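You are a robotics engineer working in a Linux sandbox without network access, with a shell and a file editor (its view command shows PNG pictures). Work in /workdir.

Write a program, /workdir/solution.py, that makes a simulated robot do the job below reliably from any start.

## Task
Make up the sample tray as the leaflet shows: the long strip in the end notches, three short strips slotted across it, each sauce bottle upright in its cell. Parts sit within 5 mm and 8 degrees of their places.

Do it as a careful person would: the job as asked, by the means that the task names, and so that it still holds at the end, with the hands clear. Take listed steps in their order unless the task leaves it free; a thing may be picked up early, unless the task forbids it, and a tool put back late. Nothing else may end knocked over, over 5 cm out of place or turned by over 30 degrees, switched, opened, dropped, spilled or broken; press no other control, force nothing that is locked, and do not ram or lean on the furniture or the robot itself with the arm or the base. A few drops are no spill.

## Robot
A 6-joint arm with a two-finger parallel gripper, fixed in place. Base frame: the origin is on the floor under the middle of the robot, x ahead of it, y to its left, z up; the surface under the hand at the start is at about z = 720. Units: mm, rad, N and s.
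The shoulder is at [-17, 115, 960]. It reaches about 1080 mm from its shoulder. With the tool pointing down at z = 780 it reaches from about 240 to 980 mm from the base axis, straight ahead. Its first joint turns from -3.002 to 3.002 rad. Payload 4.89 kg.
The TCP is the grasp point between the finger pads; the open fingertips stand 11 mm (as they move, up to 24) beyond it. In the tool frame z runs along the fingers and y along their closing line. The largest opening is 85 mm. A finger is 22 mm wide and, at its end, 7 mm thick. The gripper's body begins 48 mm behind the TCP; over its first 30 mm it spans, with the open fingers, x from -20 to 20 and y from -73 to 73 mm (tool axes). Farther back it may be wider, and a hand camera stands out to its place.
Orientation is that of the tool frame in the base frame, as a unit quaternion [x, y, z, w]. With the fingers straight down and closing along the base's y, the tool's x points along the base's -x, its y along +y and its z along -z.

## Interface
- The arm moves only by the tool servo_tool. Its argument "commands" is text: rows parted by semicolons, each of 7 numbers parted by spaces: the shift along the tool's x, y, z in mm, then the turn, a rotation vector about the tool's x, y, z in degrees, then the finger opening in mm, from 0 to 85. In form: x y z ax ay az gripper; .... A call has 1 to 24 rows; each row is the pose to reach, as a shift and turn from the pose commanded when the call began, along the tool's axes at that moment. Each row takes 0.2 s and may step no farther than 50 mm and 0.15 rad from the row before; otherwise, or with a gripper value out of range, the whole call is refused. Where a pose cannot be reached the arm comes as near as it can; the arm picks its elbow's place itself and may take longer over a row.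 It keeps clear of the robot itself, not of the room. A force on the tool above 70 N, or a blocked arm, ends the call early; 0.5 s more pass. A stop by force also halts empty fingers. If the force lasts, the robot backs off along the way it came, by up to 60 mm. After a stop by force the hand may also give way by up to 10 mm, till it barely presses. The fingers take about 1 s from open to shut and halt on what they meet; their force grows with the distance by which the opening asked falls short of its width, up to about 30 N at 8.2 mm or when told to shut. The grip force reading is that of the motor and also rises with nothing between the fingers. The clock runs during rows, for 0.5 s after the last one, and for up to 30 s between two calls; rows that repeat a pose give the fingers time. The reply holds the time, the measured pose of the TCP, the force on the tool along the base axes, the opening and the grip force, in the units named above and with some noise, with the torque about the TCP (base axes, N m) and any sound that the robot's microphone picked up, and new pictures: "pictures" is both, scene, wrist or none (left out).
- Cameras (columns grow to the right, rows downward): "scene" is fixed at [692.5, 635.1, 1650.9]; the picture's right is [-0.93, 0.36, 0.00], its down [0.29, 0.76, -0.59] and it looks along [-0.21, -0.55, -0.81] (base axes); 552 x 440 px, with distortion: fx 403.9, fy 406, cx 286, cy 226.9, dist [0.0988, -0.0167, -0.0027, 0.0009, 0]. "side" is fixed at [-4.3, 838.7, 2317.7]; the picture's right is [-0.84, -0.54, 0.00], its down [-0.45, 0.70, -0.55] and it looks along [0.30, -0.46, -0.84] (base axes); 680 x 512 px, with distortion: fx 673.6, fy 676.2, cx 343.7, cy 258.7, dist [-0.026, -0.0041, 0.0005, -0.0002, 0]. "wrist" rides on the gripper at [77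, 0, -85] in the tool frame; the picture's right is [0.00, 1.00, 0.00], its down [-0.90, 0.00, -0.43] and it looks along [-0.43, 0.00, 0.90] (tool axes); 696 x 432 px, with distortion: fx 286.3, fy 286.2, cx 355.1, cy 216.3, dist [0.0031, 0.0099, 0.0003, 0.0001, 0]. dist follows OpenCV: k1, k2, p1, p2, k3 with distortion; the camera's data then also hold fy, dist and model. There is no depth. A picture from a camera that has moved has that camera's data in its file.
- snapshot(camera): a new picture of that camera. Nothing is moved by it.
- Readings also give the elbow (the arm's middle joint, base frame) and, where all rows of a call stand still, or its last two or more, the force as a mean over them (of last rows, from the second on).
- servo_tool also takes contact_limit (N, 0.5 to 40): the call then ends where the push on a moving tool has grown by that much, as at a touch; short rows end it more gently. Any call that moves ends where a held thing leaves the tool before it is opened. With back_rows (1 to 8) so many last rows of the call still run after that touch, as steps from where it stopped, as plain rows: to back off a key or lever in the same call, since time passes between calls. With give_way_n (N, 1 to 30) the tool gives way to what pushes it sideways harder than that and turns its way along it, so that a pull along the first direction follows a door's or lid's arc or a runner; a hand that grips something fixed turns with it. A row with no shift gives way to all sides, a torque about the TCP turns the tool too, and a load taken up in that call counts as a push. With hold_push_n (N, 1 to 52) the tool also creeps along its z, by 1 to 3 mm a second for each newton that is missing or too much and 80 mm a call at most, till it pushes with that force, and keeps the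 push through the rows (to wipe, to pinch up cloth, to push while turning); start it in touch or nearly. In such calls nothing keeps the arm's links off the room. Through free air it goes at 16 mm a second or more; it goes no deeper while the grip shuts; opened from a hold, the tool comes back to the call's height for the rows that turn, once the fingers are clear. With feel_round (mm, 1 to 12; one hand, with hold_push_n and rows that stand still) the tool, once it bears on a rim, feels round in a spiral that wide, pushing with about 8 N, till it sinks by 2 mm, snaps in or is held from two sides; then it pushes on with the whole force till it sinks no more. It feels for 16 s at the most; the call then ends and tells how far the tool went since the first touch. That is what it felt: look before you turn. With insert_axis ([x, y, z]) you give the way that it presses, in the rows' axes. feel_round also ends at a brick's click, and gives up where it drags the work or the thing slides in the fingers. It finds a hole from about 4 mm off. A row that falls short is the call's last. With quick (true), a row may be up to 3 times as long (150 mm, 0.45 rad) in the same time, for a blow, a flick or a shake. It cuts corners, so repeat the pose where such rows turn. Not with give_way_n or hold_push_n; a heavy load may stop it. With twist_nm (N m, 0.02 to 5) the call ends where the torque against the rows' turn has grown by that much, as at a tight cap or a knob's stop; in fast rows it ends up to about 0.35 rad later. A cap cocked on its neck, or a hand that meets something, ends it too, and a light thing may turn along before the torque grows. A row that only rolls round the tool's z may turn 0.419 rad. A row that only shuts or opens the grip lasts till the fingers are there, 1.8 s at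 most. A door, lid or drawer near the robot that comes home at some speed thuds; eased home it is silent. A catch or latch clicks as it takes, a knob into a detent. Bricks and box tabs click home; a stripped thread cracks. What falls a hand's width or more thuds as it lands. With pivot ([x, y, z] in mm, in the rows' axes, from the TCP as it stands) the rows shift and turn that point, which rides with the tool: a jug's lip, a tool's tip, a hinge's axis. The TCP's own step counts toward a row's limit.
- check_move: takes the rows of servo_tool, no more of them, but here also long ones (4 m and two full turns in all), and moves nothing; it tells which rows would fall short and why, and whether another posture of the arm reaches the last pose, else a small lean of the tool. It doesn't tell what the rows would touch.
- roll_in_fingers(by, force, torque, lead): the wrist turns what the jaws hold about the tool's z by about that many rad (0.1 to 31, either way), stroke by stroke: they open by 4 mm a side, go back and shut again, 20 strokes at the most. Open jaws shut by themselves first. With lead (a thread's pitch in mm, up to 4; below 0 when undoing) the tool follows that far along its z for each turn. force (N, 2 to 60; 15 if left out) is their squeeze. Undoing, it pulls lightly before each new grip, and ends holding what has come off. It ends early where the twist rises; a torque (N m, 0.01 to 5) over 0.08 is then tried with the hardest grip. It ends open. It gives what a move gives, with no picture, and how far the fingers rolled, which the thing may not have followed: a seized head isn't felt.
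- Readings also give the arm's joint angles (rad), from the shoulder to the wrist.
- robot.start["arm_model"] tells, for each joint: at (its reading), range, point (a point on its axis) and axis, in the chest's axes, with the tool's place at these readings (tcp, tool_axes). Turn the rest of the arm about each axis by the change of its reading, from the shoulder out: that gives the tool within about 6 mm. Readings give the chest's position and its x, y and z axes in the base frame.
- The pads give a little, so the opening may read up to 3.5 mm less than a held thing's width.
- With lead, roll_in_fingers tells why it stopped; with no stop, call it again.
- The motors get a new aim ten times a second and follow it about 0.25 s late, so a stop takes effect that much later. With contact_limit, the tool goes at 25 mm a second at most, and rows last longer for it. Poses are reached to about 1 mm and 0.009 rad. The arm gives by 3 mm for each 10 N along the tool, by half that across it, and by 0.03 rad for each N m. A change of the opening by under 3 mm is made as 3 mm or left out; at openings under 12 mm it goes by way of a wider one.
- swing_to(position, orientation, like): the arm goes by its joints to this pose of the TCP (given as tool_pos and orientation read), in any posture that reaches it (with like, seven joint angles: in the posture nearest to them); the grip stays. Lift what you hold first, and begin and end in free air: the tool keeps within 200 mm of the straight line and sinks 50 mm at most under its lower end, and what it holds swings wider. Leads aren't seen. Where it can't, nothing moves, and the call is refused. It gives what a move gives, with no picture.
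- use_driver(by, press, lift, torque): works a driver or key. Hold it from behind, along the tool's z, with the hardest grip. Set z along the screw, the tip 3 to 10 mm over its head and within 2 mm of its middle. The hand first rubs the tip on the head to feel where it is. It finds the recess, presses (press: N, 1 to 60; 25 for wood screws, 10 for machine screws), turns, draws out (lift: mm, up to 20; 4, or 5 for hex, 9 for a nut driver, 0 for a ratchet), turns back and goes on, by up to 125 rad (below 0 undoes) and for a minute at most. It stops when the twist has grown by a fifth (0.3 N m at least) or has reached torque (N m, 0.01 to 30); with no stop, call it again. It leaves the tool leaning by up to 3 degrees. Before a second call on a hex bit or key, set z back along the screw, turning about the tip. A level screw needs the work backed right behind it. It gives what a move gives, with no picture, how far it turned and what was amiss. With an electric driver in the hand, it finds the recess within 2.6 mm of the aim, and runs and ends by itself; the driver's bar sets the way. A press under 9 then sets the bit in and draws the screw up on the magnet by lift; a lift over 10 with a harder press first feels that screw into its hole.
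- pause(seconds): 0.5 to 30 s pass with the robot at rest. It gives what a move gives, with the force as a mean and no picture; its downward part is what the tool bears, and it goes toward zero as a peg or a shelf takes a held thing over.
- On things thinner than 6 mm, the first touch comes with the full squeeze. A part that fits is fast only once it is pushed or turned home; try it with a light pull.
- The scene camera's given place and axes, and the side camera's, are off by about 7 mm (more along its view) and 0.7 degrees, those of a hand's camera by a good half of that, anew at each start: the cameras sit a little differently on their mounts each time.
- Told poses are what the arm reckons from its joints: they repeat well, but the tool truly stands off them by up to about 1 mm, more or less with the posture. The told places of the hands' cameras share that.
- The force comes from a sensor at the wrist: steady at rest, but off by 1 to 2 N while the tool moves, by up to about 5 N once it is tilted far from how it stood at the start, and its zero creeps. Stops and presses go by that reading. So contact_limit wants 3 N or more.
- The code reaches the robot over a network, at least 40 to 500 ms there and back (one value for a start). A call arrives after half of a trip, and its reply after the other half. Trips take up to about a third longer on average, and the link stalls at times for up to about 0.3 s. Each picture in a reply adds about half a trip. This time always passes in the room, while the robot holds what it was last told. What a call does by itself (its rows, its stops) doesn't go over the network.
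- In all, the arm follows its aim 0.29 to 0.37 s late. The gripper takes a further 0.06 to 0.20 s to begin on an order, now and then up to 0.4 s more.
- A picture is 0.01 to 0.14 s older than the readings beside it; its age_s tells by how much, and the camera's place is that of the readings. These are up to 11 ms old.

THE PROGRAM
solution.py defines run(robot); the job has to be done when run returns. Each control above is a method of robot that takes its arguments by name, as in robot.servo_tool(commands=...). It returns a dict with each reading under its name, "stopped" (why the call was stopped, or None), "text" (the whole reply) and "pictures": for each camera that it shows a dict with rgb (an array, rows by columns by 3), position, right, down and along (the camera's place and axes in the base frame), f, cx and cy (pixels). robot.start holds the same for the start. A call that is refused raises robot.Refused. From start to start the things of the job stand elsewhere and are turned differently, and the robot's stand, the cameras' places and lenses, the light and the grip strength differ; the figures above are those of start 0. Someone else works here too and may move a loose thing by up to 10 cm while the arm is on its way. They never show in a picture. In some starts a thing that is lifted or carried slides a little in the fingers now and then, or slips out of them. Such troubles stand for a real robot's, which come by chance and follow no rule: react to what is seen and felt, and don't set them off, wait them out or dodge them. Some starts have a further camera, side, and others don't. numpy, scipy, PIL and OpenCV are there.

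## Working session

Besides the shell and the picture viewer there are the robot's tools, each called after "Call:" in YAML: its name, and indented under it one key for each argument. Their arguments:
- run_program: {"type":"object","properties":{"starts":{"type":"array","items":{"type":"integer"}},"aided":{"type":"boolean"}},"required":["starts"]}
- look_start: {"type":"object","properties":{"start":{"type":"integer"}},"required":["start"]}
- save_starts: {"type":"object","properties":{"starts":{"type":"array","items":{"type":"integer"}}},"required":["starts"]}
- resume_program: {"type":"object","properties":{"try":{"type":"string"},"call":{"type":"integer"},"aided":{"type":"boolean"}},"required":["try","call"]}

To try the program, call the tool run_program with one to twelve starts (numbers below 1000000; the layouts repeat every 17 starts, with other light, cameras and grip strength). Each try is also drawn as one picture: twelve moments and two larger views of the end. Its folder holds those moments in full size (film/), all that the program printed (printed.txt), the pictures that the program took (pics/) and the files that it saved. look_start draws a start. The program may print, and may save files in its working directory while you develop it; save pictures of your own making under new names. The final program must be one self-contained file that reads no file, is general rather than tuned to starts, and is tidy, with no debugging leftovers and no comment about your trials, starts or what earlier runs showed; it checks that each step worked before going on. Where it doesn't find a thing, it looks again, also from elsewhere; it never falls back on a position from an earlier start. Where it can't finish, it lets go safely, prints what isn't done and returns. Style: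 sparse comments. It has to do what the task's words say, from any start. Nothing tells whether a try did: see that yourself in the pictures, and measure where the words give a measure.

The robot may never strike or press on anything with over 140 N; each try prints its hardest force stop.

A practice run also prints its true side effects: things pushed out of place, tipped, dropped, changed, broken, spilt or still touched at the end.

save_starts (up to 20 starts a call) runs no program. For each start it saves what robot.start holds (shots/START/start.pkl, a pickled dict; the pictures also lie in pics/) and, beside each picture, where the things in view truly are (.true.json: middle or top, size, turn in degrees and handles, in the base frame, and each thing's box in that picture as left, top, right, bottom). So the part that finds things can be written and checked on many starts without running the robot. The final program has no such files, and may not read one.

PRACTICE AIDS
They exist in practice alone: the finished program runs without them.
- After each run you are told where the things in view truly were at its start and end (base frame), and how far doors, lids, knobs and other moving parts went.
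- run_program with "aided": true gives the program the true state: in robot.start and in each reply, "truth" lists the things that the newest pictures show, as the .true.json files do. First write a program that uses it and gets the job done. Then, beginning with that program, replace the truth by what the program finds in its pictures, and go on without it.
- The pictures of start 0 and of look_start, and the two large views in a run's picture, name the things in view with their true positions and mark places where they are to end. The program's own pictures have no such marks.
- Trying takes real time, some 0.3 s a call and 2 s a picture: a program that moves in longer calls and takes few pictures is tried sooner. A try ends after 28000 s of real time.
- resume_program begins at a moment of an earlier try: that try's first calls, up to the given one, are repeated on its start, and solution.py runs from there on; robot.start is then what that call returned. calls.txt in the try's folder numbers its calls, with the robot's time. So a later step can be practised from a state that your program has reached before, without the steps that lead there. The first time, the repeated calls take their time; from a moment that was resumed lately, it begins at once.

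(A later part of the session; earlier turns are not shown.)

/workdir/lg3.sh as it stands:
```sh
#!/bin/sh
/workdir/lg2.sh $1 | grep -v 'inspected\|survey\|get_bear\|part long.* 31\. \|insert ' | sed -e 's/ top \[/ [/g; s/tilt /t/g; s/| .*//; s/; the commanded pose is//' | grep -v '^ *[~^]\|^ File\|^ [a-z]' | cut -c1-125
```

```bash
cd /workdir && cat src/e_job.py
```

```text
# ---------------------------------------------------------------- the work place

EYE, SIGHT = np.array([77, 0, -84]), unit(np.array([-0.27, 0, 1]))
DETOURS = sorted(product(range(0, 61, 12), range(-48, 49, 6), range(-48, 49, 6)), key=lambda d: np.hypot(d[0] / 2, np.hypot(*d[1:])))
BOARD_AREA, WORK_AREA, TABLE_AREA = ((-150, 150), (-420, 420)), ((-190, 180), (-600, 600)), ((-190, 320), (-600, 680))
TABLE = Prism(rectangle(800, 1220), -50, 0, None, (), 400)
BALL = Prism(rectangle(50, 50), 0, 48, None, (), 30)
IN_RAIL = pose((0, 0, 31), ON_EDGE)
ANY_WAY = (20, 20, 10, 15, 15, 15)
SEAT = TRAY_FLOOR + STRIP_HIGH / 2
STAGES = [[Thing(LONG, pose((0, 0, SEAT), turn(UP, 90) @ ON_EDGE))],
          [Thing(SHORT, pose((0, k * PITCH, SEAT), ON_EDGE)) for k in (-1, 0, 1)],
          [Thing(BOTTLES[colour], pose((x * PITCH, (1.5 - k) * PITCH, TRAY_FLOOR)))
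           for x, row in zip((0.5, -0.5), ROWS) for k, colour in enumerate(row)]]
PLACES = sum(STAGES, [])


class Bench:
    """Looks at the work place and keeps track of what is where."""

    def __init__(self, arm):
        self.arm = arm
        self.board = self.tray = None
        self.loose, self.rails, self.others, self.filled = [], [], [], []
        self.surveys, self.chance = 0, np.random.default_rng(0)
        self.fell_at = None

    def level(self, height):
        return self.board[2, 3] + height

    @property
    def headroom(self):
        return self.level(TRAY_FLOOR + BOTTLE_HIGH + 20)

    def over_tray(self, point, margin=0):
        return (abs(apply(inverse(self.tray), point)[:2]) < np.array(TRAY_SIZE) / 2 + margin).all()

    def ground(self, point):
        """The height of what a thing would stand on at that point."""
        if self.over_tray(point):
            return self.level(TRAY_FLOOR)
        on_board = (abs(apply(inverse(self.board), point)[:2]) < np.array(BOARD_SIZE) / 2 + 3).all()
        return self.level(0 if on_board else -BOARD_THICK)

    def grounded(self, T, height=0):
        return shifted(T, (self.ground(T[:3, 3]) + height - T[2, 3]) * UP)

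    def stances(self, T):
        """The pose on the ground there; near an edge, on the ground of either side."""
        return [shifted(T, (z - T[2, 3]) * UP) for z in {self.ground(T[:3, 3] + [*step, 0]) for step in circle(12)}]

    def in_tray(self, without=None):
        return [place.moved(self.tray) for place in self.filled if place is not without]

    def things(self, without=None):
        loose = [t for t in self.loose if t is not without]
        return loose + self.in_tray(without) + self.rails + self.others + [Thing(TRAY, self.tray)]

    def around(self, point, without=None):
        """The known things that may hide something at that point."""
        return [t for t in self.things(without) if t not in self.rails and t.distance(point) < 150]

    def wall_room(self, T):
        """The room that wrist and hand leave to the leaflet and to the table's end, where a wall with a ledge may stand."""
        spheres = self.arm.spheres(T, 60)
        x, y, z = apply(inverse(self.board), spheres[:, :3]).T
        back = max([175] + [apply(inverse(self.board), t.middle)[0] + 55 for t in self.loose])
        return (np.minimum(592 + y, np.maximum(back + 0.5 * z - x, z - 270)) - spheres[:, 3]).min()

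    def admits(self, T, room):
        return self.arm.reaches(T) and self.wall_room(T) > room

    def floor(self):
        return [Thing(BOARD, self.board), Thing(TABLE, self.board @ pose((TABLE_EDGE + 400, 0, -BOARD_THICK)))]

    def room(self, spheres, without=None, floor=True):
        """The least distance from the spheres to anything known."""
        things = self.things(without) + floor * self.floor()
        return min((t.distance(spheres[:, :3]) - spheres[:, 3]).min() for t in things)

    def hand_room(self, T, gap, without=None, floor=True, shut=None):
        """The room for the hand on its way in to T and as it shuts there; far below zero where the arm can't get there."""
        before = T @ pose((0, 0, -60))
        if not all(self.admits(P, 4) for P in (T, before)):
            return -100
        stages = ((60, gap), (25, gap), (0, gap), (0, shut or gap))
        return self.room(np.vstack([self.arm.spheres(T @ pose(-back * UP), opening) for back, opening in stages]), without, floor)

    def least_heights(self, spheres, points):
        """How high over these points of the board the TCP has to be for its spheres to clear all; also as a mean near by."""
        def cells(p):
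            return tuple(np.clip((np.moveaxis(p[..., :2], -1, 0) + 700) / 2, 0, 699).round().astype(int))

        tops = np.zeros((700, 700))
        skins = apply(inverse(self.board), np.vstack([t.skin() for t in self.things()]))
        np.maximum.at(tops, cells(skins), skins[:, 2])
        reach = np.hypot(*spheres[:, :2].T) + spheres[:, 3] + 4
        order = np.argsort(-reach)
        drops = np.maximum.accumulate((spheres[:, 3] - spheres[:, 2])[order])
        heights = 0
        for z in np.arange(0, tops.max() + 6, 6):
            away = 2 * cv2.distanceTransform(np.uint8(tops <= z - 6), cv2.DIST_L2, 5)
            heights = np.maximum(heights, z + np.interp(-away, -reach[order], drops, left=-np.inf))
        return heights[cells(points)], cv2.blur(heights, (25, 25))[cells(points)]

    def route(self, way):
        """Level legs in place of the straight way, each as its end point, that keep low, pass over little and shun the table's edge."""
        arm = self.arm
        start, goal = apply(inverse(self.board), [way[0][:3, 3], way[-1][:3, 3]]) * [1, 1, 0]
        stops = np.vstack([goal + np.pad(circle(66), ((0, 0), (0, 1))), corners(range(-80, 131, 42), range(-420, 547, 42), [0])])
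        stops = [p for p in stops if all(self.admits(pose(apply(self.board, p + arm.depth(T) * UP), T[:3, :3]), 0)
                                         for T in (way[0], way[-1]))]
        nodes = np.array([start, goal, *stops])[:, :2]
        legs = nodes - nodes[:, None]
        points = nodes[:, None, None] + np.linspace(0, 1, 70)[:, None] * legs[:, :, None]
        least, near = (h.max(2) for h in self.least_heights(np.vstack([arm.bulk(T) for T in way]), points))
        brink = np.maximum(TABLE_EDGE + np.ptp(arm.held.spheres()[:, :3], axis=0).max() + 10 - points[..., 0], 0).mean(2)
        cost = np.linalg.norm(legs, axis=2) * (least - least.min() + 10 + brink) + 50 * np.maximum(near - least, 0) + 1500
        after, k = dijkstra(cost, indices=1, return_predecessors=True)[1], 0
        while k != 1:
            yield apply(self.board, (*nodes[after[k]], least[k, after[k]] + 20))
            k = after[k]

    def carry(self, goal, look=False):
        """Takes the held part to the goal; where all other parts are known, low down, so that a fall does little harm."""
        arm = self.arm
        if len(self.loose + self.filled) < len(PLACES) - 1:
            return arm.travel(goal, self.headroom, look=look)
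        way = arm.way(arm.aim, goal, np.inf, 5)
        points = np.array([arm.aim[:3, 3], *self.route(way)])
        lengths = np.cumsum(np.linalg.norm(np.diff(points[:, :2], axis=0), axis=1) + 1)
        for point, share in zip(points[1:], lengths / lengths[-1]):
            if arm.aim[2, 3] < point[2] - 2:
                arm.move(arm.lifted(arm.aim, point[2]), step=28)
            arm.move(arm.lifted(pose(point, way[round(share * (len(way) - 1))][:3, :3]), point[2]), step=28)
            self.check_hold()
        arm.move(goal, step=28, look=look)
        return arm.view() if look else None

    def check_hold(self):
        if not self.arm.holds():
            raise Setback(f"the {self.arm.held.name} slipped out")

    def free_spots(self, near, yaws):
        """Poses on the board, the nearest to that point of it first."""
        spots = sorted(corners(range(-100, 101, 25), range(-350, 351, 35), [0]), key=lambda p: np.linalg.norm(p - near))
        return [self.board @ pose(spot, turn(UP, yaw)) for spot, yaw in product(spots, yaws)]

    def look(self, at, distance, yaw=0, tilt=0, roll=0):
        """A picture of the point from that far off, with the hand turned against the board as nearly as given as it can."""
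        arm = self.arm
        for less, more_tilt, more_roll in DETOURS:
            R = turn(X, more_roll) @ turn(Y, more_tilt) @ turn(UP, yaw - less * np.sign(yaw)) @ turn(Y, tilt) @ turn(X, roll)
            R = self.board[:3, :3] @ R @ DOWN
            goal = pose(at - R @ (SIGHT * distance + EYE), R)
            goal[2, 3] = max(goal[2, 3], self.headroom + arm.depth(goal))
            if self.admits(goal, 15) and abs(arm.posture(goal)[1]) < 160:
                return arm.travel(goal, self.headroom, None if arm.held else 85, look=True)
        raise Setback("there is no place to look from")

    def overview(self):
        """Pictures along the board, each time from slightly different places."""
        x, y = ((0, 0), (35, 40), (-30, -35))[self.surveys % 3]
        self.surveys += 1
        stations = np.array([370, 235, 40, -160, -340]) + y
        if apply(inverse(self.board), self.arm.aim[:3, 3])[1] < 0:
            stations = stations[::-1]
        return [self.look(apply(self.board, (x, s, 40)), 400) for s in stations]

    def tray_views(self, turns, distance=240):
        yaw = heading((inverse(self.board) @ self.tray)[:3, 0])
        return [self.look(apply(self.tray, TRAY_HIGH * UP), distance, yaw + a, tilt, roll) for a, tilt, roll in turns]

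    def find_board(self):
        views = [View(picture, Camera()) for name, picture in self.arm.robot.start["pictures"].items() if name != "wrist"]
        views.append(self.arm.view())
        top = pose((0, 0, 720 + BOARD_THICK))
        for bearing in (0, 40, -40, None):
            found = search(views, "wood", top, ((-500, 1400), (-1300, 1300)), [(0, BOARD.polygon)], range(-90, 90, 3), cell=10, rim=20)
            if found and found[0][1] > 0.35:
                break
            if bearing is None:
                raise Setback("the board is not to be seen")
            views.append(self.arm.travel(pose(R=turn(UP, bearing)) @ pose((560, 80, 1120), DOWN), 1030, look=True))
        self.board = found[0][0]
        if self.board[:2, 0] @ self.board[:2, 3] < 0:
            self.board = self.board @ pose(R=turn(UP, 180))

    def get_bearings(self):
        """Finds the board and the tray, learns the wrist camera on them, and finds the parts."""
        if self.board is None:
            self.find_board()
        views = self.overview()
        spots = apply(self.board, corners(range(-130, 131, 10), range(-400, 401, 10), [0]))
        tones = np.vstack([v.sample(v.tones, v.project(spots))[v.sample(v.clear, v.project(spots)) > 0.9] for v in views])
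        self.arm.camera.wood = np.median(tones[tones[:, 0] > np.median(tones[:, 0])], 0)
        for T, _ in search(views, "wood", self.board, ((-280, 280), (-580, 580)), [(0, BOARD.polygon)], range(-6, 7, 2), cell=5, rim=15):
            self.board, _ = fit(views, BOARD, T, (30, 30, 0, 0, 0, 5), (15, 10, 5, 3))
        self.find_tray(views, least=0.15)
        near = self.tray_views(((90, 0, 0), (90, -22, 0), (0, -22, 0), (-90, -22, 0), (-90, 0, 0), (0, 0, 0)), 230)
        tray, support = fit(near + views, TRAY, self.tray, (30, 30, 0, 0, 0, 10), (10, 6, 3, 2, 1.5), calibrate=True)
        if support < 0.7:
            self.arm.camera.seat = np.eye(4)
            raise Setback("the pictures of the tray do not agree")
        self.board, _ = fit(views, BOARD, tray @ inverse(self.tray) @ self.board, (30, 30, 0, 0, 0, 5), (12, 6, 3, 2))
        self.tray = tray
        self.find_parts(views)

    def fit_tray(self, views, T, reaches):
        among = [place.moved(T) for place in self.filled] + [t for t in self.loose if t.distance(T[:3, 3]) < 200]
        return fit(views, TRAY, T, (30, 30, 0, 0, 0, 10), reaches, among)

    def find_tray(self, views, least=0.45):
        slices = [(TRAY_HIGH, TRAY.polygon), (TRAY_HIGH / 2, TRAY.polygon)]
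        found = [T for T, _ in search(views, "tray", self.board, ((-130, 130), (-380, 380)), slices, range(-90, 90, 5), count=4)]
        found += [] if self.tray is None else [self.tray]
        tray, support = max((self.fit_tray(views, T, (10, 5, 3, 2)) for T in found), key=lambda f: f[1], default=(None, 0))
        if support < least:
            raise Setback("the tray is not to be seen")
        self.tray = tray

    def follow_tray(self, views):
        """Brings the tray's pose up to date, looking farther afield if it has been moved."""
        tray, support = self.fit_tray(views, self.tray, (4, 2, 1.5))
        if support < 0.6 or apart(tray, self.tray) > 3:
            self.find_tray(self.overview())
            tray, support = self.fit_tray(self.tray_views(((0, -15, 15), (0, 0, -15))), self.tray, (4, 2, 1.5))
            if support < 0.5:
                raise Setback("the tray is not to be seen")
        self.tray = tray

    def open_places(self):
        """The empty places of the first stage that is not finished."""
        return next(filter(None, ([place for place in stage if place not in self.filled] for stage in STAGES)), [])

    def missing(self, shape):
        return sum(t.shape is shape for t in PLACES) - sum(t.shape is shape for t in self.filled + self.loose)

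    def is_new(self, thing):
        return not any(thing.overlaps(t) for t in self.in_tray() + self.loose)

    def adopt(self, things, least):
        for thing in sorted(things, key=lambda t: -t.support - 0.15 * (t.shape is LONG)):
            if thing.support > least and self.missing(thing.shape) > 0 and self.is_new(thing):
                self.loose.append(thing)

    def blobs(self, views, colour, heights, count):
        """Patches of that colour that no known part accounts for."""
        found = [(T @ pose(z * UP), score) for z in heights for T, score in search(views, colour, self.board, WORK_AREA, [(z, circle(19))], count=12)]
        return [T for T, score in sorted(found, key=lambda f: -f[1])
                if score > 0.25 and all(t.distance(T[:3, 3]) > 12 for t in self.in_tray() + self.loose)][:count]

    def find_parts(self, views, found=()):
        self.loose, found = [], list(found)
        for colour, shape in BOTTLES.items():
            if self.missing(shape):
                for T, _ in search(views, colour, self.board, WORK_AREA, [(58, circle(18)), (88, circle(10))], count=6):
                    found += [Thing(shape, *fit(views, shape, P, (20, 20, 0, 0, 0, 0))) for P in self.stances(T)]
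                for T, _ in search(views, colour, self.board, TABLE_AREA, [(14, Bottle.SIDE)], range(0, 360, 10), count=4):
                    T = self.grounded(T, BODY_R) @ pose((-BOTTLE_HIGH / 2, 0, 0), ON_SIDE)
                    found.append(Thing(shape, *fit(views, shape, T, (20, 20, 2, 1, 1, 15))))
        for shape in filter(self.missing, (LONG, SHORT)):
            top_edge = [(59, rectangle(shape.length, 4))]
            for T, _ in search(views, "cut", self.board, BOARD_AREA, top_edge, count=8, cell=2, rim=8, spacing=(60, 20)):
                strip = Thing(shape, *fit(views, shape, T @ IN_RAIL, (20, 20, 0, 0, 0, 3)))
                strip.support -= 0.1 * bool(self.rails and self.off_rails(strip))
                found.append(strip)
        self.adopt(found, 0.42)
        for shape in filter(self.missing, BOTTLES.values()):
            guesses = [T for blob in self.blobs(views, shape.stuff, (20, 50, 80, 110), 4) for T in tumbled(views, shape, blob[:3, 3])]
            self.adopt([Thing(shape, *fit(views, shape, T, ANY_WAY, (12, 8, 4, 2), self.around(T[:3, 3]), pose(apply(T, 50 * UP))))
                        for T in guesses], 0.45)
        doubtful = [t for t in found if t.support > 0.27 and self.missing(t.shape) and self.is_new(t)]
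        for thing in sorted(doubtful, key=lambda t: -t.support)[:4]:
            if self.missing(thing.shape):
                with suppress(Setback):
                    self.inspect(thing)
                    self.adopt([thing], 0.5)
        self.others = [Thing(BALL, T @ pose(-25 * UP)) for T in self.blobs(views, "red", (25,), 2)]
        self.rails += [Thing(Prism(rectangle(t.shape.length - 20, 22), 0, 14, None, (), 10), t.pose @ inverse(IN_RAIL))
                       for t in self.loose if not t.is_bottle and self.off_rails(t) and not self.over_tray(t.middle, 20)]

    def off_rails(self, strip):
        return all(rail.distance(strip.middle) > 22 for rail in self.rails)

    def all_round(self, point):
        return [self.look(point, 240, 0, tilt, roll) for tilt, roll in ((-22, -30), (-22, 30), (25, 30), (25, -30))]

    def cover(self, views, without=None):
        for view in views:
            view.cover(np.vstack([t.skin() for t in self.things(without)]))

    def rests(self, strip, slack):
        """Whether a strip could lie so: on something, and not in it."""
        return self.is_new(strip) and abs(self.room(np.pad(strip.skin(), ((0, 0), (0, 1))))) < slack

    def strips_in(self, views, shape, planes):
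        """Fallen strips that the pictures may show near these planes, the likeliest first."""
        self.cover(views)
        guesses = [T for T in search_planes(views, shape, planes) if self.rests(Thing(shape, T), 15)][:24]
        strips = [Thing(shape, *climb(views, shape, T, (4, 4, 5, 8, 8, 4), 8)) for T in guesses]
        return sorted((t for t in strips if t.support > 0.1 and self.rests(t, 7)), key=lambda t: -t.support)

    def candidates(self, views, shape):
        """Yields what may be a fallen strip: first near where it fell, and level ones before those that lean."""
        leans = [turn(UP, yaw) @ turn(X, tilt) for tilt, step in ((30, 45), (60, 30), (85, 30)) for yaw in range(0, 360, step)]
        spots = [self.tray[:3, 3]] + [rail.pose[:3, 3] for rail in self.rails[self.surveys % 2::2]]
        for k, spot in enumerate(spots if self.fell_at is None else [self.fell_at, *spots, self.fell_at]):
            centre = self.grounded(pose(spot, self.board[:3, :3]), 35)
            near = views + self.all_round(centre[:3, 3])
            tiles = [centre] if k else [centre] + [self.board @ pose((x, y, 35)) for x in (-90, 110) for y in range(-480, 541, 204)]
            yield from self.strips_in(near, shape, [shifted(T, z * UP) for T in tiles for z in (-45, -33, -20, -5, 10, 25)])[:3]
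            centre = centre @ twist(self.chance.normal(size=6) * (5, 5, 5, 4, 4, 9) * (k > 0))
            planes = [centre @ pose(R[:, 2] * depth, R) for R in leans for depth in range(-120, 121, 15) if abs(R[2, 2] * depth) < 65]
            yield from self.strips_in(near, shape, planes)[:3]

    def find_fallen(self, views, shape):
        seen = []
        for strip in self.candidates(views, shape):
            if all(strip.support > 1.2 * t.support or np.linalg.norm(strip.middle - t.middle) > 25 for t in seen):
                self.examine(strip)
                seen.append(strip)
                if strip.support > 0.21:
                    break
        self.adopt(sorted(seen, key=lambda t: t.support)[-1:], 0.16)

    def examine(self, strip):
        """Looks at a fallen strip from all round and corrects its pose."""
        views = self.all_round(strip.middle)
        self.cover(views, strip)
        tries = [climb(views, strip.shape, strip.pose @ pose(R=turn(UP, yaw)), (3, 3, 4, 6, 6, 3)) for yaw in (0, 180)]
        strip.pose, strip.support = max(tries, key=lambda t: t[1])
        flat = self.flattened(strip.pose)
        if abs(strip.pose[2, 2]) > 0.998 and apart(flat, strip.pose) < 3:
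            strip.pose, _ = climb(views, strip.shape, flat, (1, 1, 0, 0, 0, 1))

    def flattened(self, T):
        """A strip's pose once it has sunk flat on the ground."""
        return self.grounded(pose(T[:3, 3], swing(T[:3, 2], np.sign(T[2, 2]) * UP) @ T[:3, :3]), STRIP_THICK / 2)

    def survey(self):
        """Finds everything anew, whatever may have happened to it."""
        views = self.overview()
        self.find_tray(views)
        near = self.tray_views(((0, -20, 20), (0, 5, -20)))
        self.follow_tray(near)
        self.loose = []
        self.filled = [place for place in self.filled if self.measure(place, near).support > 0.27]
        self.find_parts(views, [seen for seen in (self.measure(place, near) for place in self.open_places()) if seen.support > 0.6])
        for shape in filter(self.missing, {place.shape for place in self.open_places() if not place.is_bottle}):
            self.find_fallen(views, shape)

    def measure(self, place, views):
        """The part that is to be in that place, as the pictures show it."""
        meant = place.moved(self.tray)
        among = self.around(meant.middle, place)
        freedom, reaches = ((5, 5, 0, 0, 0, 0), (6, 3, 2, 1.5)) if place.is_bottle else ((1, 1, 1, 1, 1, 1), (3, 2, 1.5))
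        # A short strip can swivel in its slot.
        guesses = [meant.pose @ pose(R=turn(Y, yaw)) for yaw in (range(-16, 17, 4) if place.shape is SHORT else [0])]
        return Thing(place.shape, *max((fit(views, place.shape, T, freedom, reaches, among) for T in guesses), key=lambda f: f[1]))

    def in_rail(self, strip):
        return strip.upright and abs(strip.middle[2] - self.level(IN_RAIL[2, 3])) < 4

    def inspect(self, thing):
        """Looks at a loose part from near by and corrects its pose."""
        if thing.is_bottle and thing.upright:
            views, freedom = [self.look(thing.middle, 205)], (20, 20, 0, 0, 0, 0)
        elif thing.is_bottle:
            views, freedom = [self.look(thing.middle, 260, 0, tilt, roll) for tilt, roll in ((-15, -20), (10, 10))], ANY_WAY
        elif self.in_rail(thing):
            yaw = (heading((inverse(self.board) @ thing.pose)[:3, 0]) + 90) % 180 - 90
            views, freedom = [self.look(thing.middle, 220, yaw, roll=roll) for roll in (-14, 14)], (20, 20, 0, 0, 0, 5)
        else:
            views = None
            self.examine(thing)
        if views:
            among = self.around(thing.middle, thing)
            thing.pose, thing.support = fit(views, thing.shape, thing.pose, freedom, among=among, about=pose(thing.middle))
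        if thing.support < (0.42 if views else 0.15):
            raise Setback(f"the {thing.name} is not where it was")
```

```bash
cd /workdir && cat src/f_work.py
```

```text
# ---------------------------------------------------------------- the job

class Grip:
    """A way to take a part: the tool's pose in the part's frame, the opening to come with, and the width held."""

    def __init__(self, T, opening, width):
        self.pose, self.opening, self.width = T, opening, width
        self.by_edges = width == STRIP_HIGH


def top_grips(thing):
    """Grips from above on a part that stands."""
    if thing.is_bottle:
        return [Grip(pose((0, 0, 109), turn(UP, yaw) @ DOWN), 48, 2 * CAP_R) for yaw in range(0, 360, 15)]
    # A short strip is held beside its slot, so that the fingers pass the long strip.
    hold = pose((20 * (thing.shape is SHORT), 26, 0), ON_EDGE.T @ DOWN)
    return [Grip(pose(R=turn(Y, yaw)) @ hold, 20, STRIP_THICK) for yaw in (0, 180)]


def side_grips(bottle, holds, leans):
    """Grips on a bottle that has fallen. A lean below zero comes from the nozzle's side."""
    overhead = [UP] if abs(bottle.top[2]) < 0.9 else [turn(UP, yaw) @ X for yaw in range(0, 360, 45)]
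    for side, (along, short, opening, width), lean in product(unit(np.cross(bottle.top, overhead)), holds, leans):
        z = turn(side, lean) @ np.cross(bottle.top, side)
        for x in (np.cross(side, z), np.cross(z, side)):
            tool = pose(apply(bottle.pose, along * UP) - short * z, np.c_[x, np.cross(z, x), z])
            yield Grip(inverse(bottle.pose) @ tool, opening, width)


def face_grips(strip, sides=(0,), skews=(0,)):
    """Grips on a fallen strip's faces, over its top edge (side 0), an end (90, 270) or its bottom edge (180)."""
    for opening, side, skew, flip, overlap in product((28, 16), sides, skews, (0, 180), (16, 24)):
        out, shifts = (strip.shape.length / 2, (0, -15, 15)) if side % 180 else (STRIP_HIGH / 2, (-20, 20, -30, 30))
        for shift in shifts:
            edge = pose(R=turn(UP, side)) @ pose((shift, out, 0), turn(UP, skew))
            yield Grip(edge @ pose((0, tip_length(0) - overlap, 0), turn(Y, flip) @ ON_EDGE.T @ DOWN), opening, STRIP_THICK)


def edge_grips(strip):
    """Light grips across a strip that lies, by its long edges."""
    face_up = pose(R=turn(Y, 180 * (strip.pose[2, 2] < 0)))
    return [Grip(face_up @ pose((side * x, 0, tip_length(68)), turn(UP, yaw) @ DOWN), 68, STRIP_HIGH)
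            for x in np.arange(0, strip.shape.length / 2 - 5, 12.5) for side in (1, -1) for yaw in (0, 180)]


# Holds on a fallen bottle: how far along it, how far the TCP stays short of its axis, the opening, the width.
BODY_HOLD, CAP_HOLD = (46, 5.5, 57, 2 * BODY_R), (97, 5.5, 34, 2 * CAP_R)
TIGHT_HOLDS = [(along, short, 2 * r + 6, 2 * r) for short in (5.5, 14)
               for along, r in ((46, BODY_R), (62, BODY_R), (16, BODY_R), (96, CAP_R), (100, CAP_R))]
NUDGES = [(0, 0), (0, 1), (0, -1), (1, 0), (-1, 0), (1.4, 1.4), (-1.4, -1.4), (1.4, -1.4), (-1.4, 1.4), (0, 2.2), (0, -2.2), (2.6, 0), (-2.6, 0)]


class Job(Bench):
    def __init__(self, robot):
        super().__init__(Arm(robot))
        self.taken_at = None
        self.tried, self.redone, self.misses = [], [], Counter()

    def merit(self, T, room, enough=6):
        """Ranks tool poses: first by room, then by how little the hand has to turn."""
        turned = Rotation.from_matrix(T[:3, :3].T @ self.board[:3, :3] @ DOWN).magnitude()
        return min(room, enough) - 0.3 * turned

    def ranked(self, thing, grips, least, without=None):
        """The grips that there is room for: the best first, and those already tried last."""
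        rated = []
        for k, grip in enumerate(grips):
            T = thing.pose @ grip.pose
            merit = self.merit(T, self.hand_room(T, grip.opening, without or thing, not grip.by_edges, grip.width))
            tries = sum(apart(T, P) < 10 and abs(T - P)[:3, :3].max() < 0.12 for P in self.tried)
            if merit > least:
                rated.append((3 * tries - merit + 1e-3 * k, grip))
        return [grip for _, grip in sorted(rated, key=lambda r: r[0])]

    def take(self, thing, grip):
        arm, tool = self.arm, thing.pose @ grip.pose
        self.tried.append(tool)
        arm.travel(tool @ pose((0, 0, -50)), self.headroom, grip.opening, touch=None if thing.upright else 8)
        if arm.move(tool @ pose((0, 0, 4 * grip.by_edges)), step=4, touch=5):
            if (inverse(tool) @ arm.tool)[2, 3] < -3:
                raise Setback(f"the fingers met something short of the {thing.name}")
            arm.move(arm.aim @ pose((0, 0, -1.5)))
        # Card buckles when it is squeezed edge to edge, so that grip only just closes on it.
        arm.move(opening=STRIP_HIGH - 2 if grip.by_edges else 0)
        if not max(grip.width - 5, 1.2) < arm.gap < grip.width + 3:
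            raise Setback(f"the fingers missed the {thing.name}")
        self.loose.remove(thing)
        self.taken_at = arm.aim, grip.opening
        arm.held = Thing(thing.shape, inverse(arm.aim) @ thing.pose)
        arm.held.pose[1, 3] = 0
        arm.shift(30 * UP, step=8)
        self.check_hold()
        self.misses[thing.shape] = 0

    def release(self, opening, look=False):
        arm = self.arm
        arm.held = None
        arm.move(opening=opening)
        arm.move(arm.aim @ pose((0, 0, -60)), step=12, look=look)

    def set_down(self, tool, opening, slide=0):
        """Lowers the held part till it rests, slides it the last stretch, and lets go."""
        arm = self.arm
        self.carry(shifted(tool, 25 * UP - slide))
        self.check_hold()
        if arm.move(shifted(tool, -6 * UP - slide), step=3, touch=4):
            arm.shift(UP)
        if np.any(slide):
            arm.shift(slide, step=10)
        thing = arm.held.moved(tool)
        self.release(opening)
        self.loose.append(thing)
        return thing

    def clear_hand(self):
        """Puts back what is still held, and draws the hand away."""
        arm = self.arm
        if arm.holds():
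            return self.set_down(*self.taken_at)
        if arm.held:
            arm.held, self.fell_at = None, arm.tool[:3, 3]
        if self.board is not None and arm.tool[2, 3] < self.headroom:
            with suppress(Setback):
                self.release(min(arm.gap + 10, 85))
            arm.aim = arm.tool

    def seat_pose(self, place):
        """Where the tool has to be for the held part to sit in its place."""
        arm, target = self.arm, self.tray @ place.pose
        turns = [turn(UP, yaw) for yaw in range(0, 360, 15)] if place.is_bottle else [np.eye(3), turn(Y, 180)]
        poses = [target @ pose(R=R) @ inverse(arm.held.pose) for R in turns]
        return max(poses, key=lambda T: self.merit(T, self.hand_room(T, arm.gap + 8), enough=3))

    def insert(self, place):
        """Carries the held part over its place and feels it in. Returns how far above its seat the hand stopped."""
        arm = self.arm
        rise, slack, nudge = (82, 24, 2.6) if place.is_bottle else (70, 15, 1.1)
        view = self.carry(shifted(self.seat_pose(place), rise * UP), look=True)
        self.check_hold()
        self.follow_tray([view])
        seat = self.seat_pose(place)
        if apart(arm.aim, shifted(seat, rise * UP)) > 5:
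            self.carry(shifted(seat, rise * UP))
        lift = rise
        for x, y in NUDGES:
            aim = shifted(seat, nudge * (self.tray[:3, :2] @ ([y, x] if place.shape is LONG else [x, y])))
            arm.move(shifted(aim, lift * UP))
            self.check_hold()
            touched = arm.move(shifted(aim, -4 * UP), step=4, touch=4.5)
            short = arm.tool[2, 3] - seat[2, 3]
            if short < slack:
                if place.is_bottle:
                    # A sway about the cell's middle straightens short strips that stand askew.
                    middle = shifted(seat, (arm.aim[2, 3] - seat[2, 3] + 1.5 * touched) * UP)
                    for sway in (1.5, -1.5, 0):
                        arm.move(shifted(middle, sway * self.tray[:3, 1]), step=4)
                self.release(33 if place.is_bottle else 14, look=True)
                return short
            lift = short + 4
            arm.shift(4 * UP)
        raise Setback(f"the {place.name} does not go in")

    def press_home(self, place):
        """Pushes a strip down with the shut fingertips on both sides of its middle; true if it is down."""
        arm, strip, proud = self.arm, place.moved(self.tray), []
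        yaw = (heading((inverse(self.board) @ strip.pose)[:3, 2]) + 90) % 180 - 90
        for side in (1, -1):
            spot = apply(strip.pose, (side * (70 if strip.shape is LONG else 22), STRIP_HIGH / 2, 0))
            tool = pose(spot + tip_length(0) * UP, self.board[:3, :3] @ turn(UP, yaw) @ DOWN)
            arm.travel(shifted(tool, 25 * UP), tool[2, 3], 0)
            arm.move(shifted(tool, -8 * UP), step=3, touch=12)
            proud.append(arm.tool[2, 3] - tool[2, 3])
        arm.shift(30 * UP)
        return np.abs(proud).max() < 3

    def confirm(self, place):
        """Checks that pictures show the part in its place; where the first leaves doubt, it looks from both sides."""
        views = [self.arm.view()] if place.is_bottle else self.tray_views([(0, -20, 20)])
        self.follow_tray(views)
        seen = self.measure(place, views)
        if seen.support < 0.55 or self.offset(place, seen) > 3:
            self.judge(place, self.tray_views(((0, -25, -20), (0, 5, 20))), 0.4)

    def judge(self, place, views, least):
        """Takes a place as empty again if its part is not seen there, and notes what is not quite right."""
        seen = self.measure(place, views)
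        if seen.support < least:
            self.filled.remove(place)
            raise Setback(f"the {place.name} is not in its place")
        if place.is_bottle and self.offset(place, seen) > 3.3:
            self.redo(place, views)
        if place.shape is SHORT and angle(seen.pose[:3, 0], self.tray[:3, 0]) > 5.5:
            self.redo(min(STAGES[2], key=lambda cell: seen.distance(cell.moved(self.tray).middle)), views)

    def redo(self, cell, views):
        """Has a bottle set in once more, which centres it and straightens the strips beside it."""
        if cell in self.filled and self.redone.count(cell) < 3:
            self.loose.append(self.measure(cell, views))
            self.redone.append(cell)
            self.filled.remove(cell)

    def offset(self, place, seen):
        return np.linalg.norm(seen.middle - place.moved(self.tray).middle)

    def shift_to(self, thing, grip, poses, margin=22, then=None, slide=0):
        """Moves the part to the first of these poses that leaves room, also for the next grip; false if there is none."""
        for T in poses:
            there = Thing(thing.shape, T)
            tool = there.pose @ grip.pose
            if (self.room(there.spheres(), thing, floor=False) > margin
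                    and all(self.hand_room(P, grip.opening, thing, floor=False) > 5 for P in (tool, shifted(tool, -slide)))
                    and (then is None or then(there))):
                self.take(thing, grip)
                self.set_down(tool, grip.opening, slide)
                return True
        return False

    def make_room(self, thing, within):
        """Stands the upright bottle that is nearest to the thing somewhere else; false if none is within that distance."""
        def distance(bottle):
            return thing.distance(bottle.spheres()[:, :3]).min()

        in_tray = {place.moved(self.tray): place for place in self.filled}
        bottle = min((t for t in [*in_tray, *self.loose] if t.is_bottle and t.upright), key=distance, default=None)
        if bottle is None or distance(bottle) > within:
            return False
        if bottle in in_tray:
            self.filled.remove(in_tray[bottle])
            self.loose.append(bottle)
        self.inspect(bottle)
        spots = [T @ pose(R=self.board[:3, :3].T @ bottle.pose[:3, :3]) for T in self.free_spots((0, -260, 0), [0])]
        spots = [T for T in spots if thing.distance(T[:3, 3]) > 130]
        return any(self.shift_to(bottle, grip, spots) for grip in self.ranked(bottle, top_grips(bottle), -3)[:1])

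    def righting_grips(self, bottle):
        grips = [*side_grips(bottle, [BODY_HOLD], [-45]), *side_grips(bottle, [CAP_HOLD], [-90, -65])]
        return self.ranked(bottle, grips, 3 if self.over_tray(bottle.middle, 20) else 0.5)

    def stand_up(self, bottle):
        """Stands a fallen bottle up, or else lays it in the open, where that can be done."""
        def lay_down(holds, least):
            for grip in self.ranked(bottle, side_grips(bottle, holds, (20, 30, 10, 0, -20, 45)), least)[:3]:
                back = -unit(grip.pose[:3, 2] * [1, 1, 0])
                laid = pose((-BOTTLE_HIGH / 2, 0, BODY_R), np.array([UP, np.cross(back, UP), back]))
                if self.shift_to(bottle, grip, [T @ laid for T in spots], then=self.righting_grips):
                    return True
            return False

        spots = self.free_spots((-20, -230, 0), (-90, 90, 180, 0, -45, 45))
        standing = [T @ pose(R=swing(bottle.top, UP) @ bottle.pose[:3, :3]) for T in spots]
        on_tray = self.over_tray(bottle.middle, 20)
        # A hand that lies low needs much room, which is not sure near the leaflet.
        low = apply(inverse(self.board), bottle.middle)[0] < 130 and self.misses[bottle.shape] % 3
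        if not (low and any(self.shift_to(bottle, grip, standing) for grip in self.righting_grips(bottle)[:3])
                or lay_down([BODY_HOLD], 3 * on_tray) or lay_down(TIGHT_HOLDS, 2 * on_tray)):
            if self.make_room(bottle, 70):
                return self.stand_up(bottle)
            if not lay_down(TIGHT_HOLDS, -3 * min(self.misses[bottle.shape], 3)):
                raise Setback(f"there is no room to take the {bottle.name}")
        if on_tray:
            self.survey()

    def pinches(self, strip, least, without=None):
        """The edge grips that there is room for; the fingertips may come down on the ground."""
        grips = [g for g in edge_grips(strip)
                 if min(t.distance(apply(strip.pose @ g.pose, corners((-8, 8), (-37, 37), [tip_length(g.opening)]))).min() for t in self.floor()) > -2]
        return self.ranked(strip, grips, least, without)

    def push(self, strip):
        """Pushes a strip along the ground by one of its edges, to where it can be pinched; false if it can't."""
        arm, outline = self.arm, strip.shape.points @ strip.pose[:3, :3].T
        room = min(self.room(strip.spheres(), strip), 0) - 2
        ways = [unit(sign * axis * [1, 1, 0]) for axis in strip.pose[:3, :2].T for sign in (1, -1) if abs(axis[2]) < 0.35]
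        for distance, way in product((40, 70, 100, 140), ways):
            there = Thing(strip.shape, self.flattened(shifted(strip.pose, distance * way)))
            steps = [pose(way * by) for by in np.linspace(0, distance, 5)]
            if (abs(apply(inverse(self.board), there.middle)[0]) > 120 or not self.pinches(there, 3, strip)
                    or any(self.room(strip.moved(step).spheres(), strip) < room for step in steps)):
                continue
            tips = strip.middle + ((outline @ way).min() - 17) * way + (outline[:, 2].min() - 1) * UP
            for (opening, lean), flip in product(((26, 0), (0, 0), (0, 30)), (0, 180)):
                R = turn(unit(np.cross(tips, UP)), lean) @ turn(UP, heading(way) + flip) @ DOWN
                tool = pose(tips - tip_length(opening) * R[:, 2], R)
                if all(self.hand_room(step @ tool, opening, strip, floor=False) > 1 for step in steps):
                    arm.travel(shifted(tool, 20 * UP), self.headroom, opening, touch=8)
                    arm.move(shifted(tool, -3 * UP), step=3, touch=4)
                    arm.shift((distance + 6) * way, step=5, touch=8)
                    arm.shift(20 * UP - 5 * way, step=8)
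                    self.fell_at = there.middle
                    self.survey()
                    return True
        return False

    def lay_over_edge(self, strip, least):
        """Takes a strip by its long edges to the table beside the board, and slides its top edge out over the table's edge."""
        flat = pose(STRIP_THICK / 2 * UP, turn(UP, 90) @ turn(Y, 180 * (strip.pose[2, 2] < 0)))
        beside = BOARD_SIZE[1] / 2 + strip.shape.length / 2 + 25
        poses = [self.board @ pose((TABLE_EDGE + 11, beside + y, -BOARD_THICK), turn(UP, yaw)) @ flat
                 for yaw, y in product((28, 20, 38), (0, 25))]
        poses = [T for T in poses if self.ranked(Thing(strip.shape, T), face_grips(Thing(strip.shape, T)), 4, strip)]
        return any(self.shift_to(strip, grip, poses, 8, slide=-stretch * self.board[:3, 0])
                   for stretch, grip in product((100, 65, 30), self.pinches(strip, least)))

    def topple(self, strip, least):
        """Takes a strip by its faces at any edge, and lets it sink flat in the open."""
        for grip in self.ranked(strip, face_grips(strip, (0, 90, 180, 270), (0, -30, 30)), least)[:3]:
            leaning = pose(R=turn(X, 45) @ DOWN @ grip.pose[:3, :3].T)
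            leaning[2, 3] = -apply(leaning, strip.shape.points)[:, 2].min()
            if self.shift_to(strip, grip, [T @ leaning for T in self.free_spots((-80, 150, 0), (0, 180, 90, -90))]):
                self.fell_at = self.loose[-1].middle
                self.survey()
                return True
        return False

    def lay_out(self, strip):
        """Brings a fallen strip a step nearer to where its top edge can be taken; after a miss, in another way."""
        ways = [(self.lay_over_edge, 0), (self.topple, 0), (self.push,), (self.lay_over_edge, -5), (self.topple, -5)]
        first = (self.misses[strip.shape] - 1) % len(ways)
        if not (any(way(strip, *least) for way, *least in ways[first:] + ways[:first]) or self.make_room(strip, 70)):
            raise Setback(f"there is no room to take the {strip.name}")

    def ready_grips(self, thing):
        """Grips with which the part can go straight into the tray."""
        if thing.upright:
            return self.ranked(thing, top_grips(thing), -3)
        return [] if thing.is_bottle else self.ranked(thing, face_grips(thing), 0.5)

    def advance(self, places):
        """Does the next thing that is needed to fill one of these places."""
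        def rank(pair):
            place, thing = pair
            # Of lying bottles the one nearest the table's edge goes first, so that no neighbour is rolled toward it.
            lying = 0 if thing.upright else apply(inverse(self.board), thing.middle)[0] - TABLE_EDGE + 50
            return (self.offset(place, thing) > 12, not self.over_tray(thing.middle, 20), self.misses[thing.shape] // 2,
                    thing in blocked, lying, places.index(place), apart(thing.pose, self.tray))

        pairs = [(place, thing) for place in places for thing in self.loose if thing.shape is place.shape]
        if not pairs:
            raise Setback(f"no {places[0].name} is to be seen")
        blocked = [t for t in {thing for _, thing in pairs} if t.upright and not self.ready_grips(t)]
        place, thing = min(pairs, key=rank)
        fallen = [t for t in self.loose if t.is_bottle and not t.upright and self.over_tray(t.middle, 20)]
        if thing.upright and self.offset(place, thing) < 3 and place not in self.redone:
            self.loose.remove(thing)
        elif not (fallen or place.is_bottle) and self.make_room(place.moved(self.tray), 30):
            return
        elif not self.bring(fallen[0] if fallen else thing, place):
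            return
        self.filled.append(place)
        self.confirm(place)

    def bring(self, thing, place):
        """Puts the part in its place; false if it could only be brought a step nearer to that."""
        self.misses[thing.shape] += 1
        self.inspect(thing)
        grips = self.ready_grips(thing) if thing.shape is place.shape else []
        if not grips:
            (self.stand_up if thing.is_bottle else self.lay_out)(thing)
            return False
        self.take(thing, grips[0])
        short = self.insert(place)
        if not (place.is_bottle or short < 2 or self.press_home(place)):
            raise Setback(f"the {place.name} does not go down")
        return True

    def review(self):
        views = self.tray_views(((0, -20, 22), (0, -20, -22), (0, 12, -22), (0, 12, 22)), 280)
        self.follow_tray(views)
        for place in filter(lambda place: place in self.filled, PLACES):
            self.judge(place, views, 0.25)

    def work(self):
        """Goes on till the tray is made up, or till many steps in a row have brought it no further."""
        next_look, most, idle = self.get_bearings, 0, 0
        while idle < 20:
            try:
                if next_look:
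                    self.clear_hand()
                    next_look()
                    next_look = None
                if self.open_places():
                    self.advance(self.open_places())
                if not self.open_places():
                    self.review()
                    if not self.open_places():
                        return
            except (Setback, self.arm.robot.Refused) as setback:
                print(f"Trying again: {setback}")
                next_look = next_look or self.survey
            most, idle = (len(self.filled), 0) if len(self.filled) > most else (most, idle + 1)
        with suppress(Setback, self.arm.robot.Refused):
            self.clear_hand()
            self.arm.shift(max(self.arm.robot.start["tool_pos"][2] - self.arm.aim[2, 3], 0) * UP)


def run(robot):
    job = Job(robot)
    job.work()
    missing = [place.name for place in PLACES if place not in job.filled]
    print("Not in the tray: " + ", ".join(missing) if missing else "The tray is made up.")
```

```bash
cd /workdir && ./lg4.sh 029_start7 90; cat lg4.sh; cat mock.py; cat dev.py; cat t37.py
```

```text
 14 take long [ -9.4 235. 31. ] s=0.63
 21 FORCED ['lon [56 40 40] t71']
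 22 stop forced drop tcp [ 25.5 0.1 123.4] g 0.0
 22 PRINT forced drop
 43 examined long [55.6 40. 40.7] [ 79 -52 33] s=0.40
 49 examined long [55.6 40. 40.7] [ 79 -52 33] s=0.41
 49 grip open 68 along 16 toolz [ 4. 1. -9.]
 49 take long [55.6 40. 40.7] [ 79 -52 33] s=0.41
 59 stop row 11 touch tcp [-67.9 462.4 7.8] g 58.0
 70 examined long [-162.4 544.3 -10.5] [-94 -35 0] s=0.44
 70 grip open 28 along 0 toolz [9. 3. 0.]
 70 take long [-162.4 544.3 -10.5] [-94 -35 0] s=0.44
 77 FORCED ['lon [-61 477 -3] t94']
 78 stop forced drop tcp [-78.8 462.3 145.5] g 0.0
 78 PRINT forced drop
102 examined long [-60.6 477.5 -2.4] [66 75 -4] s=0.38
110 examined long [-60.6 477.6 -2.4] [66 75 -3] s=0.39
110 push long [-60.6 477.6 -2.4] [66 75 -3] s=0.39
110 PRINT there is no room to take the long
131 examined long [-60.8 477.5 -2.1] [66 75 -3] s=0.39
139 examined long [-60.6 477.4 -2.2] [66 75 -4] s=0.38
139 push long [-60.6 477.4 -2.2] [66 75 -4] s=0.38
139 PRINT there is no room to take the long
160 examined long [-60.7 477.6 -2.2] [66 75 -4] s=0.38
168 examined long [-60.7 477.6 -2.2] [66 75 -4] s=0.39
168 push long [-60.7 477.6 -2.2] [66 75 -4] s=0.39
168 PRINT there is no room to take the long
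189 examined long [-60.6 477.5 -2.3] [66 75 -4] s=0.39
197 examined long [-60.7 477.4 -2.2] [66 75 -3] s=0.38
197 push long [-60.7 477.4 -2.2] [66 75 -3] s=0.38
197 PRINT there is no room to take the long
218 examined long [-60.6 477.5 -2. ] [66 75 -3] s=0.39
226 examined long [-60.7 477.5 -2.3] [66 75 -4] s=0.38
226 push long [-60.7 477.5 -2.3] [66 75 -4] s=0.38
226 PRINT there is no room to take the long
247 examined long [-60.8 477.5 -2.3] [66 75 -4] s=0.38
255 examined long [-60.6 477.6 -2.4] [66 75 -4] s=0.38
255 push long [-60.6 477.6 -2.4] [66 75 -4] s=0.38
255 PRINT there is no room to take the long
276 examined long [-60.6 477.5 -2.1] [66 75 -4] s=0.38
284 examined long [-60.6 477.6 -2.5] [66 75 -3] s=0.38
284 push long [-60.6 477.6 -2.5] [66 75 -3] s=0.38
284 PRINT there is no room to take the long
305 examined long [-60.4 477.5 -2.1] [66 75 -4] s=0.39
313 examined long [-60.8 477.5 -2.3] [66 75 -3] s=0.38
313 push long [-60.8 477.5 -2.3] [66 75 -3] s=0.38
313 PRINT there is no room to take the long
334 examined long [-60.6 477.7 -2.5] [66 75 -4] s=0.39
342 examined long [-60.5 477.7 -2.6] [66 75 -4] s=0.38
342 push long [-60.5 477.7 -2.6] [66 75 -4] s=0.38
342 PRINT there is no room to take the long
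363 examined long [-60.6 477.6 -2.5] [66 75 -4] s=0.38
371 examined long [-60.7 477.3 -1.8] [66 75 -3] s=0.38
371 push long [-60.7 477.3 -1.8] [66 75 -3] s=0.38
371 PRINT there is no room to take the long
378 part short [-40. 384. 31.] s=0.57
392 examined long [-60.8 477.6 -2.3] [66 75 -3] s=0.39
400 examined long [-60.5 477.5 -2.3] [66 75 -3] s=0.38
400 push long [-60.5 477.5 -2.3] [66 75 -3] s=0.38
400 PRINT there is no room to take the long
421 examined long [-60.6 477.4 -2.1] [66 75 -4] s=0.38
429 examined long [-60.8 477.5 -2.2] [66 75 -4] s=0.38
429 push long [-60.8 477.5 -2.2] [66 75 -4] s=0.38
429 PRINT there is no room to take the long
450 examined long [-60.6 477.4 -2. ] [66 75 -4] s=0.38
451 Traceback (most recent call last):
RuntimeError: too many calls

451 cpu 274 t 1195 mem 556
#!/bin/sh
/workdir/lg3.sh $1 | grep -v 's_in\| topple\| lay_over_edge\|lay_out\|set_down' | sed 's/ err .*//; s/ F \[.*gap/ g/; s/ strip//' | awk '{k=$0; sub(/^ *[0-9]+ +/,"",k); if (k!=last) print; last=k}' | head -${2:-60}
from dev import *
import time
class Mock:
    class Refused(Exception): pass
    def __init__(s,D): s.start=D['rec'][0][2]; s.T=toolpose(s.start); s.job=None; s.path=[]; s.n=0; s.g=85; s.width=0
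    def servo_tool(s,commands,**k):
        rows=[np.array(r.split(),float) for r in commands.split(';')]; P=s.T; j=s.job; s.n+=1
        for r in rows:
            T=s.T@twist(r[:6]); d=untwist(inverse(P)@T)
            assert np.linalg.norm(d[:3])<=50 and np.linalg.norm(d[3:])<=8.6,d
            if j.arm.held and 'contact_limit' not in k:
                sp=np.vstack([j.arm.held.moved(T).spheres(),j.arm.spheres(T,j.arm.gap)])
                s.path.append((apply(inverse(j.board),T[:3,3]),T[2,3]-j.arm.depth(T)-732,j.room(sp,floor=False),j.arm.reaches(T),j.wall_room(T),s.n))
            P=T
        s.T=P; g=rows[-1][6]
        if g==0 or g==56: g=s.width
        return dict(tool_pos=P[:3,3],orientation=Rotation.from_matrix(P[:3,:3]).as_quat(),finger_gap=g,grip_force=20,force=[0,0,0],stopped=None,text='')
def mockjob(D):
    m=Mock(D); j=Job(m); m.job=j; j.board=D['board']; j.tray=j.board@pose((25,0,0)); j.arm.camera=D['cam']
    j.inspect=lambda t:None; j.confirm=lambda p:None; j.follow_tray=lambda v:None; j.arm.view=lambda:None; j.survey=lambda:None; j.press_home=lambda p:True
    take=j.take
    def tk(t,g):
        m.width=g.width; m.path=[]; T=t.pose@g.pose
        j.info='%s at %s open %.0f along %.0f room %.1f toolz %s'%(t.name,apply(inverse(j.board),t.middle).round(),g.opening,g.pose[2,3],j.hand_room(T,g.opening,t,True,g.width),(j.board[:3,:3].T@T[:3,2]).round(1)); take(t,g); m.path=[]; j.t0=time.time()
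    j.take=tk
    rel=j.release
    def rl(*a,**k):
        P=m.path; ends=[p for p,q in zip(P,P[1:]+[[0]*6]) if p[5]!=q[5]]
        if j.verbose: print(j.info,'|',' '.join('%d,%d@%d'%(*p[0][:2],p[1]) for p in ends),'| room %.0f reach %d wall %.0f t %.1f'%(min([p[2] for p in P if p[1]>15]),all(p[3] for p in P),min(p[4] for p in P),time.time()-j.t0))
        rel(*a,**k)
    j.release=rl; j.verbose=True
    return j
if __name__=='__main__':
    for r in sys.argv[1:]:
        D=load(r); j=mockjob(D); j.find_parts([D['V'][i] for i in list(D['V'])[1:6]]); print(r,len(j.loose))
        while j.open_places():
            j.verbose=len(j.filled)>2; j.advance(j.open_places())
import glob,pickle,sys,numpy as np,cv2
np.set_printoptions(suppress=True,precision=2,linewidth=170)
SRC=''.join(open(f).read() for f in sorted(glob.glob('/workdir/src/*.py')))
exec(compile(SRC,'core.py','exec')); open('/workdir/core.py','w').write(SRC)
def rec(r): return pickle.load(open(glob.glob(f'/workdir/runs/{r}/rec.pkl')[0],'rb'))
def toolpose(o): return pose(o['tool_pos'],Rotation.from_quat(o['orientation']).as_matrix())
def mkview(o,cam): return View(o['pictures']['wrist'],cam,toolpose(o),o['finger_gap'])
def save(ims,n=3,name='/workdir/pics/m.png'):
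    ims=[np.clip(i,0,255).astype(np.uint8) for i in ims]; ims=[np.dstack([i]*3) if i.ndim==2 else i for i in ims]
    while len(ims)%n: ims.append(ims[0]*0)
    cv2.imwrite(name,np.vstack([np.hstack(ims[i:i+n]) for i in range(0,len(ims),n)])[...,::-1])
def trueboard(R):
    L=[t for t in R[0][1]['truth'] if 'long' in t['name']][0]; B=turn(UP,L['yaw']); o=np.array(L['centre'])+B@[35,-235,0]; o[2]=732
    return pose(o-B@[25,0,0],B)
RUNS=['007_start34','007_start43','008_start41','008_start46','008_start48','008_start49']
class Lazy:
    def __init__(s,D): s.D=D; s.k=[i for i,(t,k,o) in enumerate(D['rec']) if 'wrist' in o['pictures']]
    def __iter__(s): return iter(s.k)
    def __getitem__(s,i):
        o=dict(s.D['rec'][i][2]); p=o['pictures']['wrist']; o['pictures']={'wrist':dict(p,rgb=cv2.imdecode(p['rgb'],1))}
        return mkview(o,s.D['cam'])
    def items(s): return ((i,s[i]) for i in s.k)
def load(r):
    D=pickle.load(open(glob.glob(f'/workdir/runs/{r}/rec.pkl')[0],'rb'))
    cam=Camera(); cam.seat=D['seat']; cam.wood=D['wood']; D['cam']=cam
    D['V']=Lazy(D)
    return D
def draw(v,shape,T,reach=2,im=None,among=()):
    im=v.rgb.copy() if im is None else im
    p,n,o,px,s=edges(v,shape,T,reach,among)
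    if len(p):
        for q,k,oo,pp in zip(v.project(p),s,o,px):
            cv2.circle(im,tuple(np.round(q).astype(int).tolist()),1,(0,255,255) if k>.5 and abs(oo)<pp+.4 else (255,0,255),-1)
    return im
class FakeRobot:
    class Refused(Exception): pass
    def __init__(s,D): s.start=D['rec'][0][2]
def fakejob(D):
    j=Job(FakeRobot(D)); j.board=D['board']; j.tray=D['tray']; j.arm.camera=D['cam']; return j
from mock import *
import itertools,collections
# flat strips anywhere: is there a plan?
rng=np.random.default_rng(1)
for r in sys.argv[2:]:
    D=load(r); j=mockjob(D); j.find_parts([D['V'][i] for i in list(D['V'])[1:6]]); LO=j.loose; RA=j.rails; C=collections.Counter(); fails=[]
    n=0
    while n<int(sys.argv[1]):
        j=mockjob(D); j.verbose=False; j.rails=RA; j.others=[]
        long=rng.random()<0.4
        j.loose=[Thing(t.shape,t.pose.copy()) for t in LO if t.is_bottle or (long and t.shape is SHORT)]
        j.filled=[] if long else PLACES[:3]
        p=(rng.uniform(-90,120),rng.uniform(-60,520) if rng.random()<.6 else rng.uniform(110,160),0)
        t=Thing(LONG if long else SHORT,j.flattened(j.board@pose(p,turn(UP,rng.normal()*25+rng.choice([0,0,180,180,90,-90]))@turn(X,180*rng.integers(2)))))
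        sk=np.pad(t.skin(),((0,0),(0,1)))
        if min(x.distance(t.spheres()[:,:3]).min() for x in RA)<0: t.pose=shifted(t.pose,14*UP)
        if j.room(t.spheres())<-0.2: continue
        n+=1
        j.loose.append(t); j.misses[t.shape]=1; j.info=''
        j.arm.robot.T=j.arm.aim=j.arm.tool=j.board@pose((0,0,250),DOWN)
        res='none'; t0=time.time()
        for name,f in (('edge',lambda:j.lay_over_edge(t,0)),('push',lambda:j.push(t)),('edge-5',lambda:j.lay_over_edge(t,-5)),('room',lambda:j.make_room(t,70))):
            if f(): res=name; break
        C[res]+=1
        if res=='edge':
            P=j.arm.robot.path
            if not all(p[3] for p in P): C['unreach']+=1
        if res in('none','edge-5'): fails.append('%s%s%s y%d'%(res,'L' if long else 'S',apply(inverse(j.board),t.middle).round().astype(int),heading((inverse(j.board)@t.pose)[:3,0])))
    print(r,D['board'][:2,3].round(),dict(C),fails,flush=True)
```

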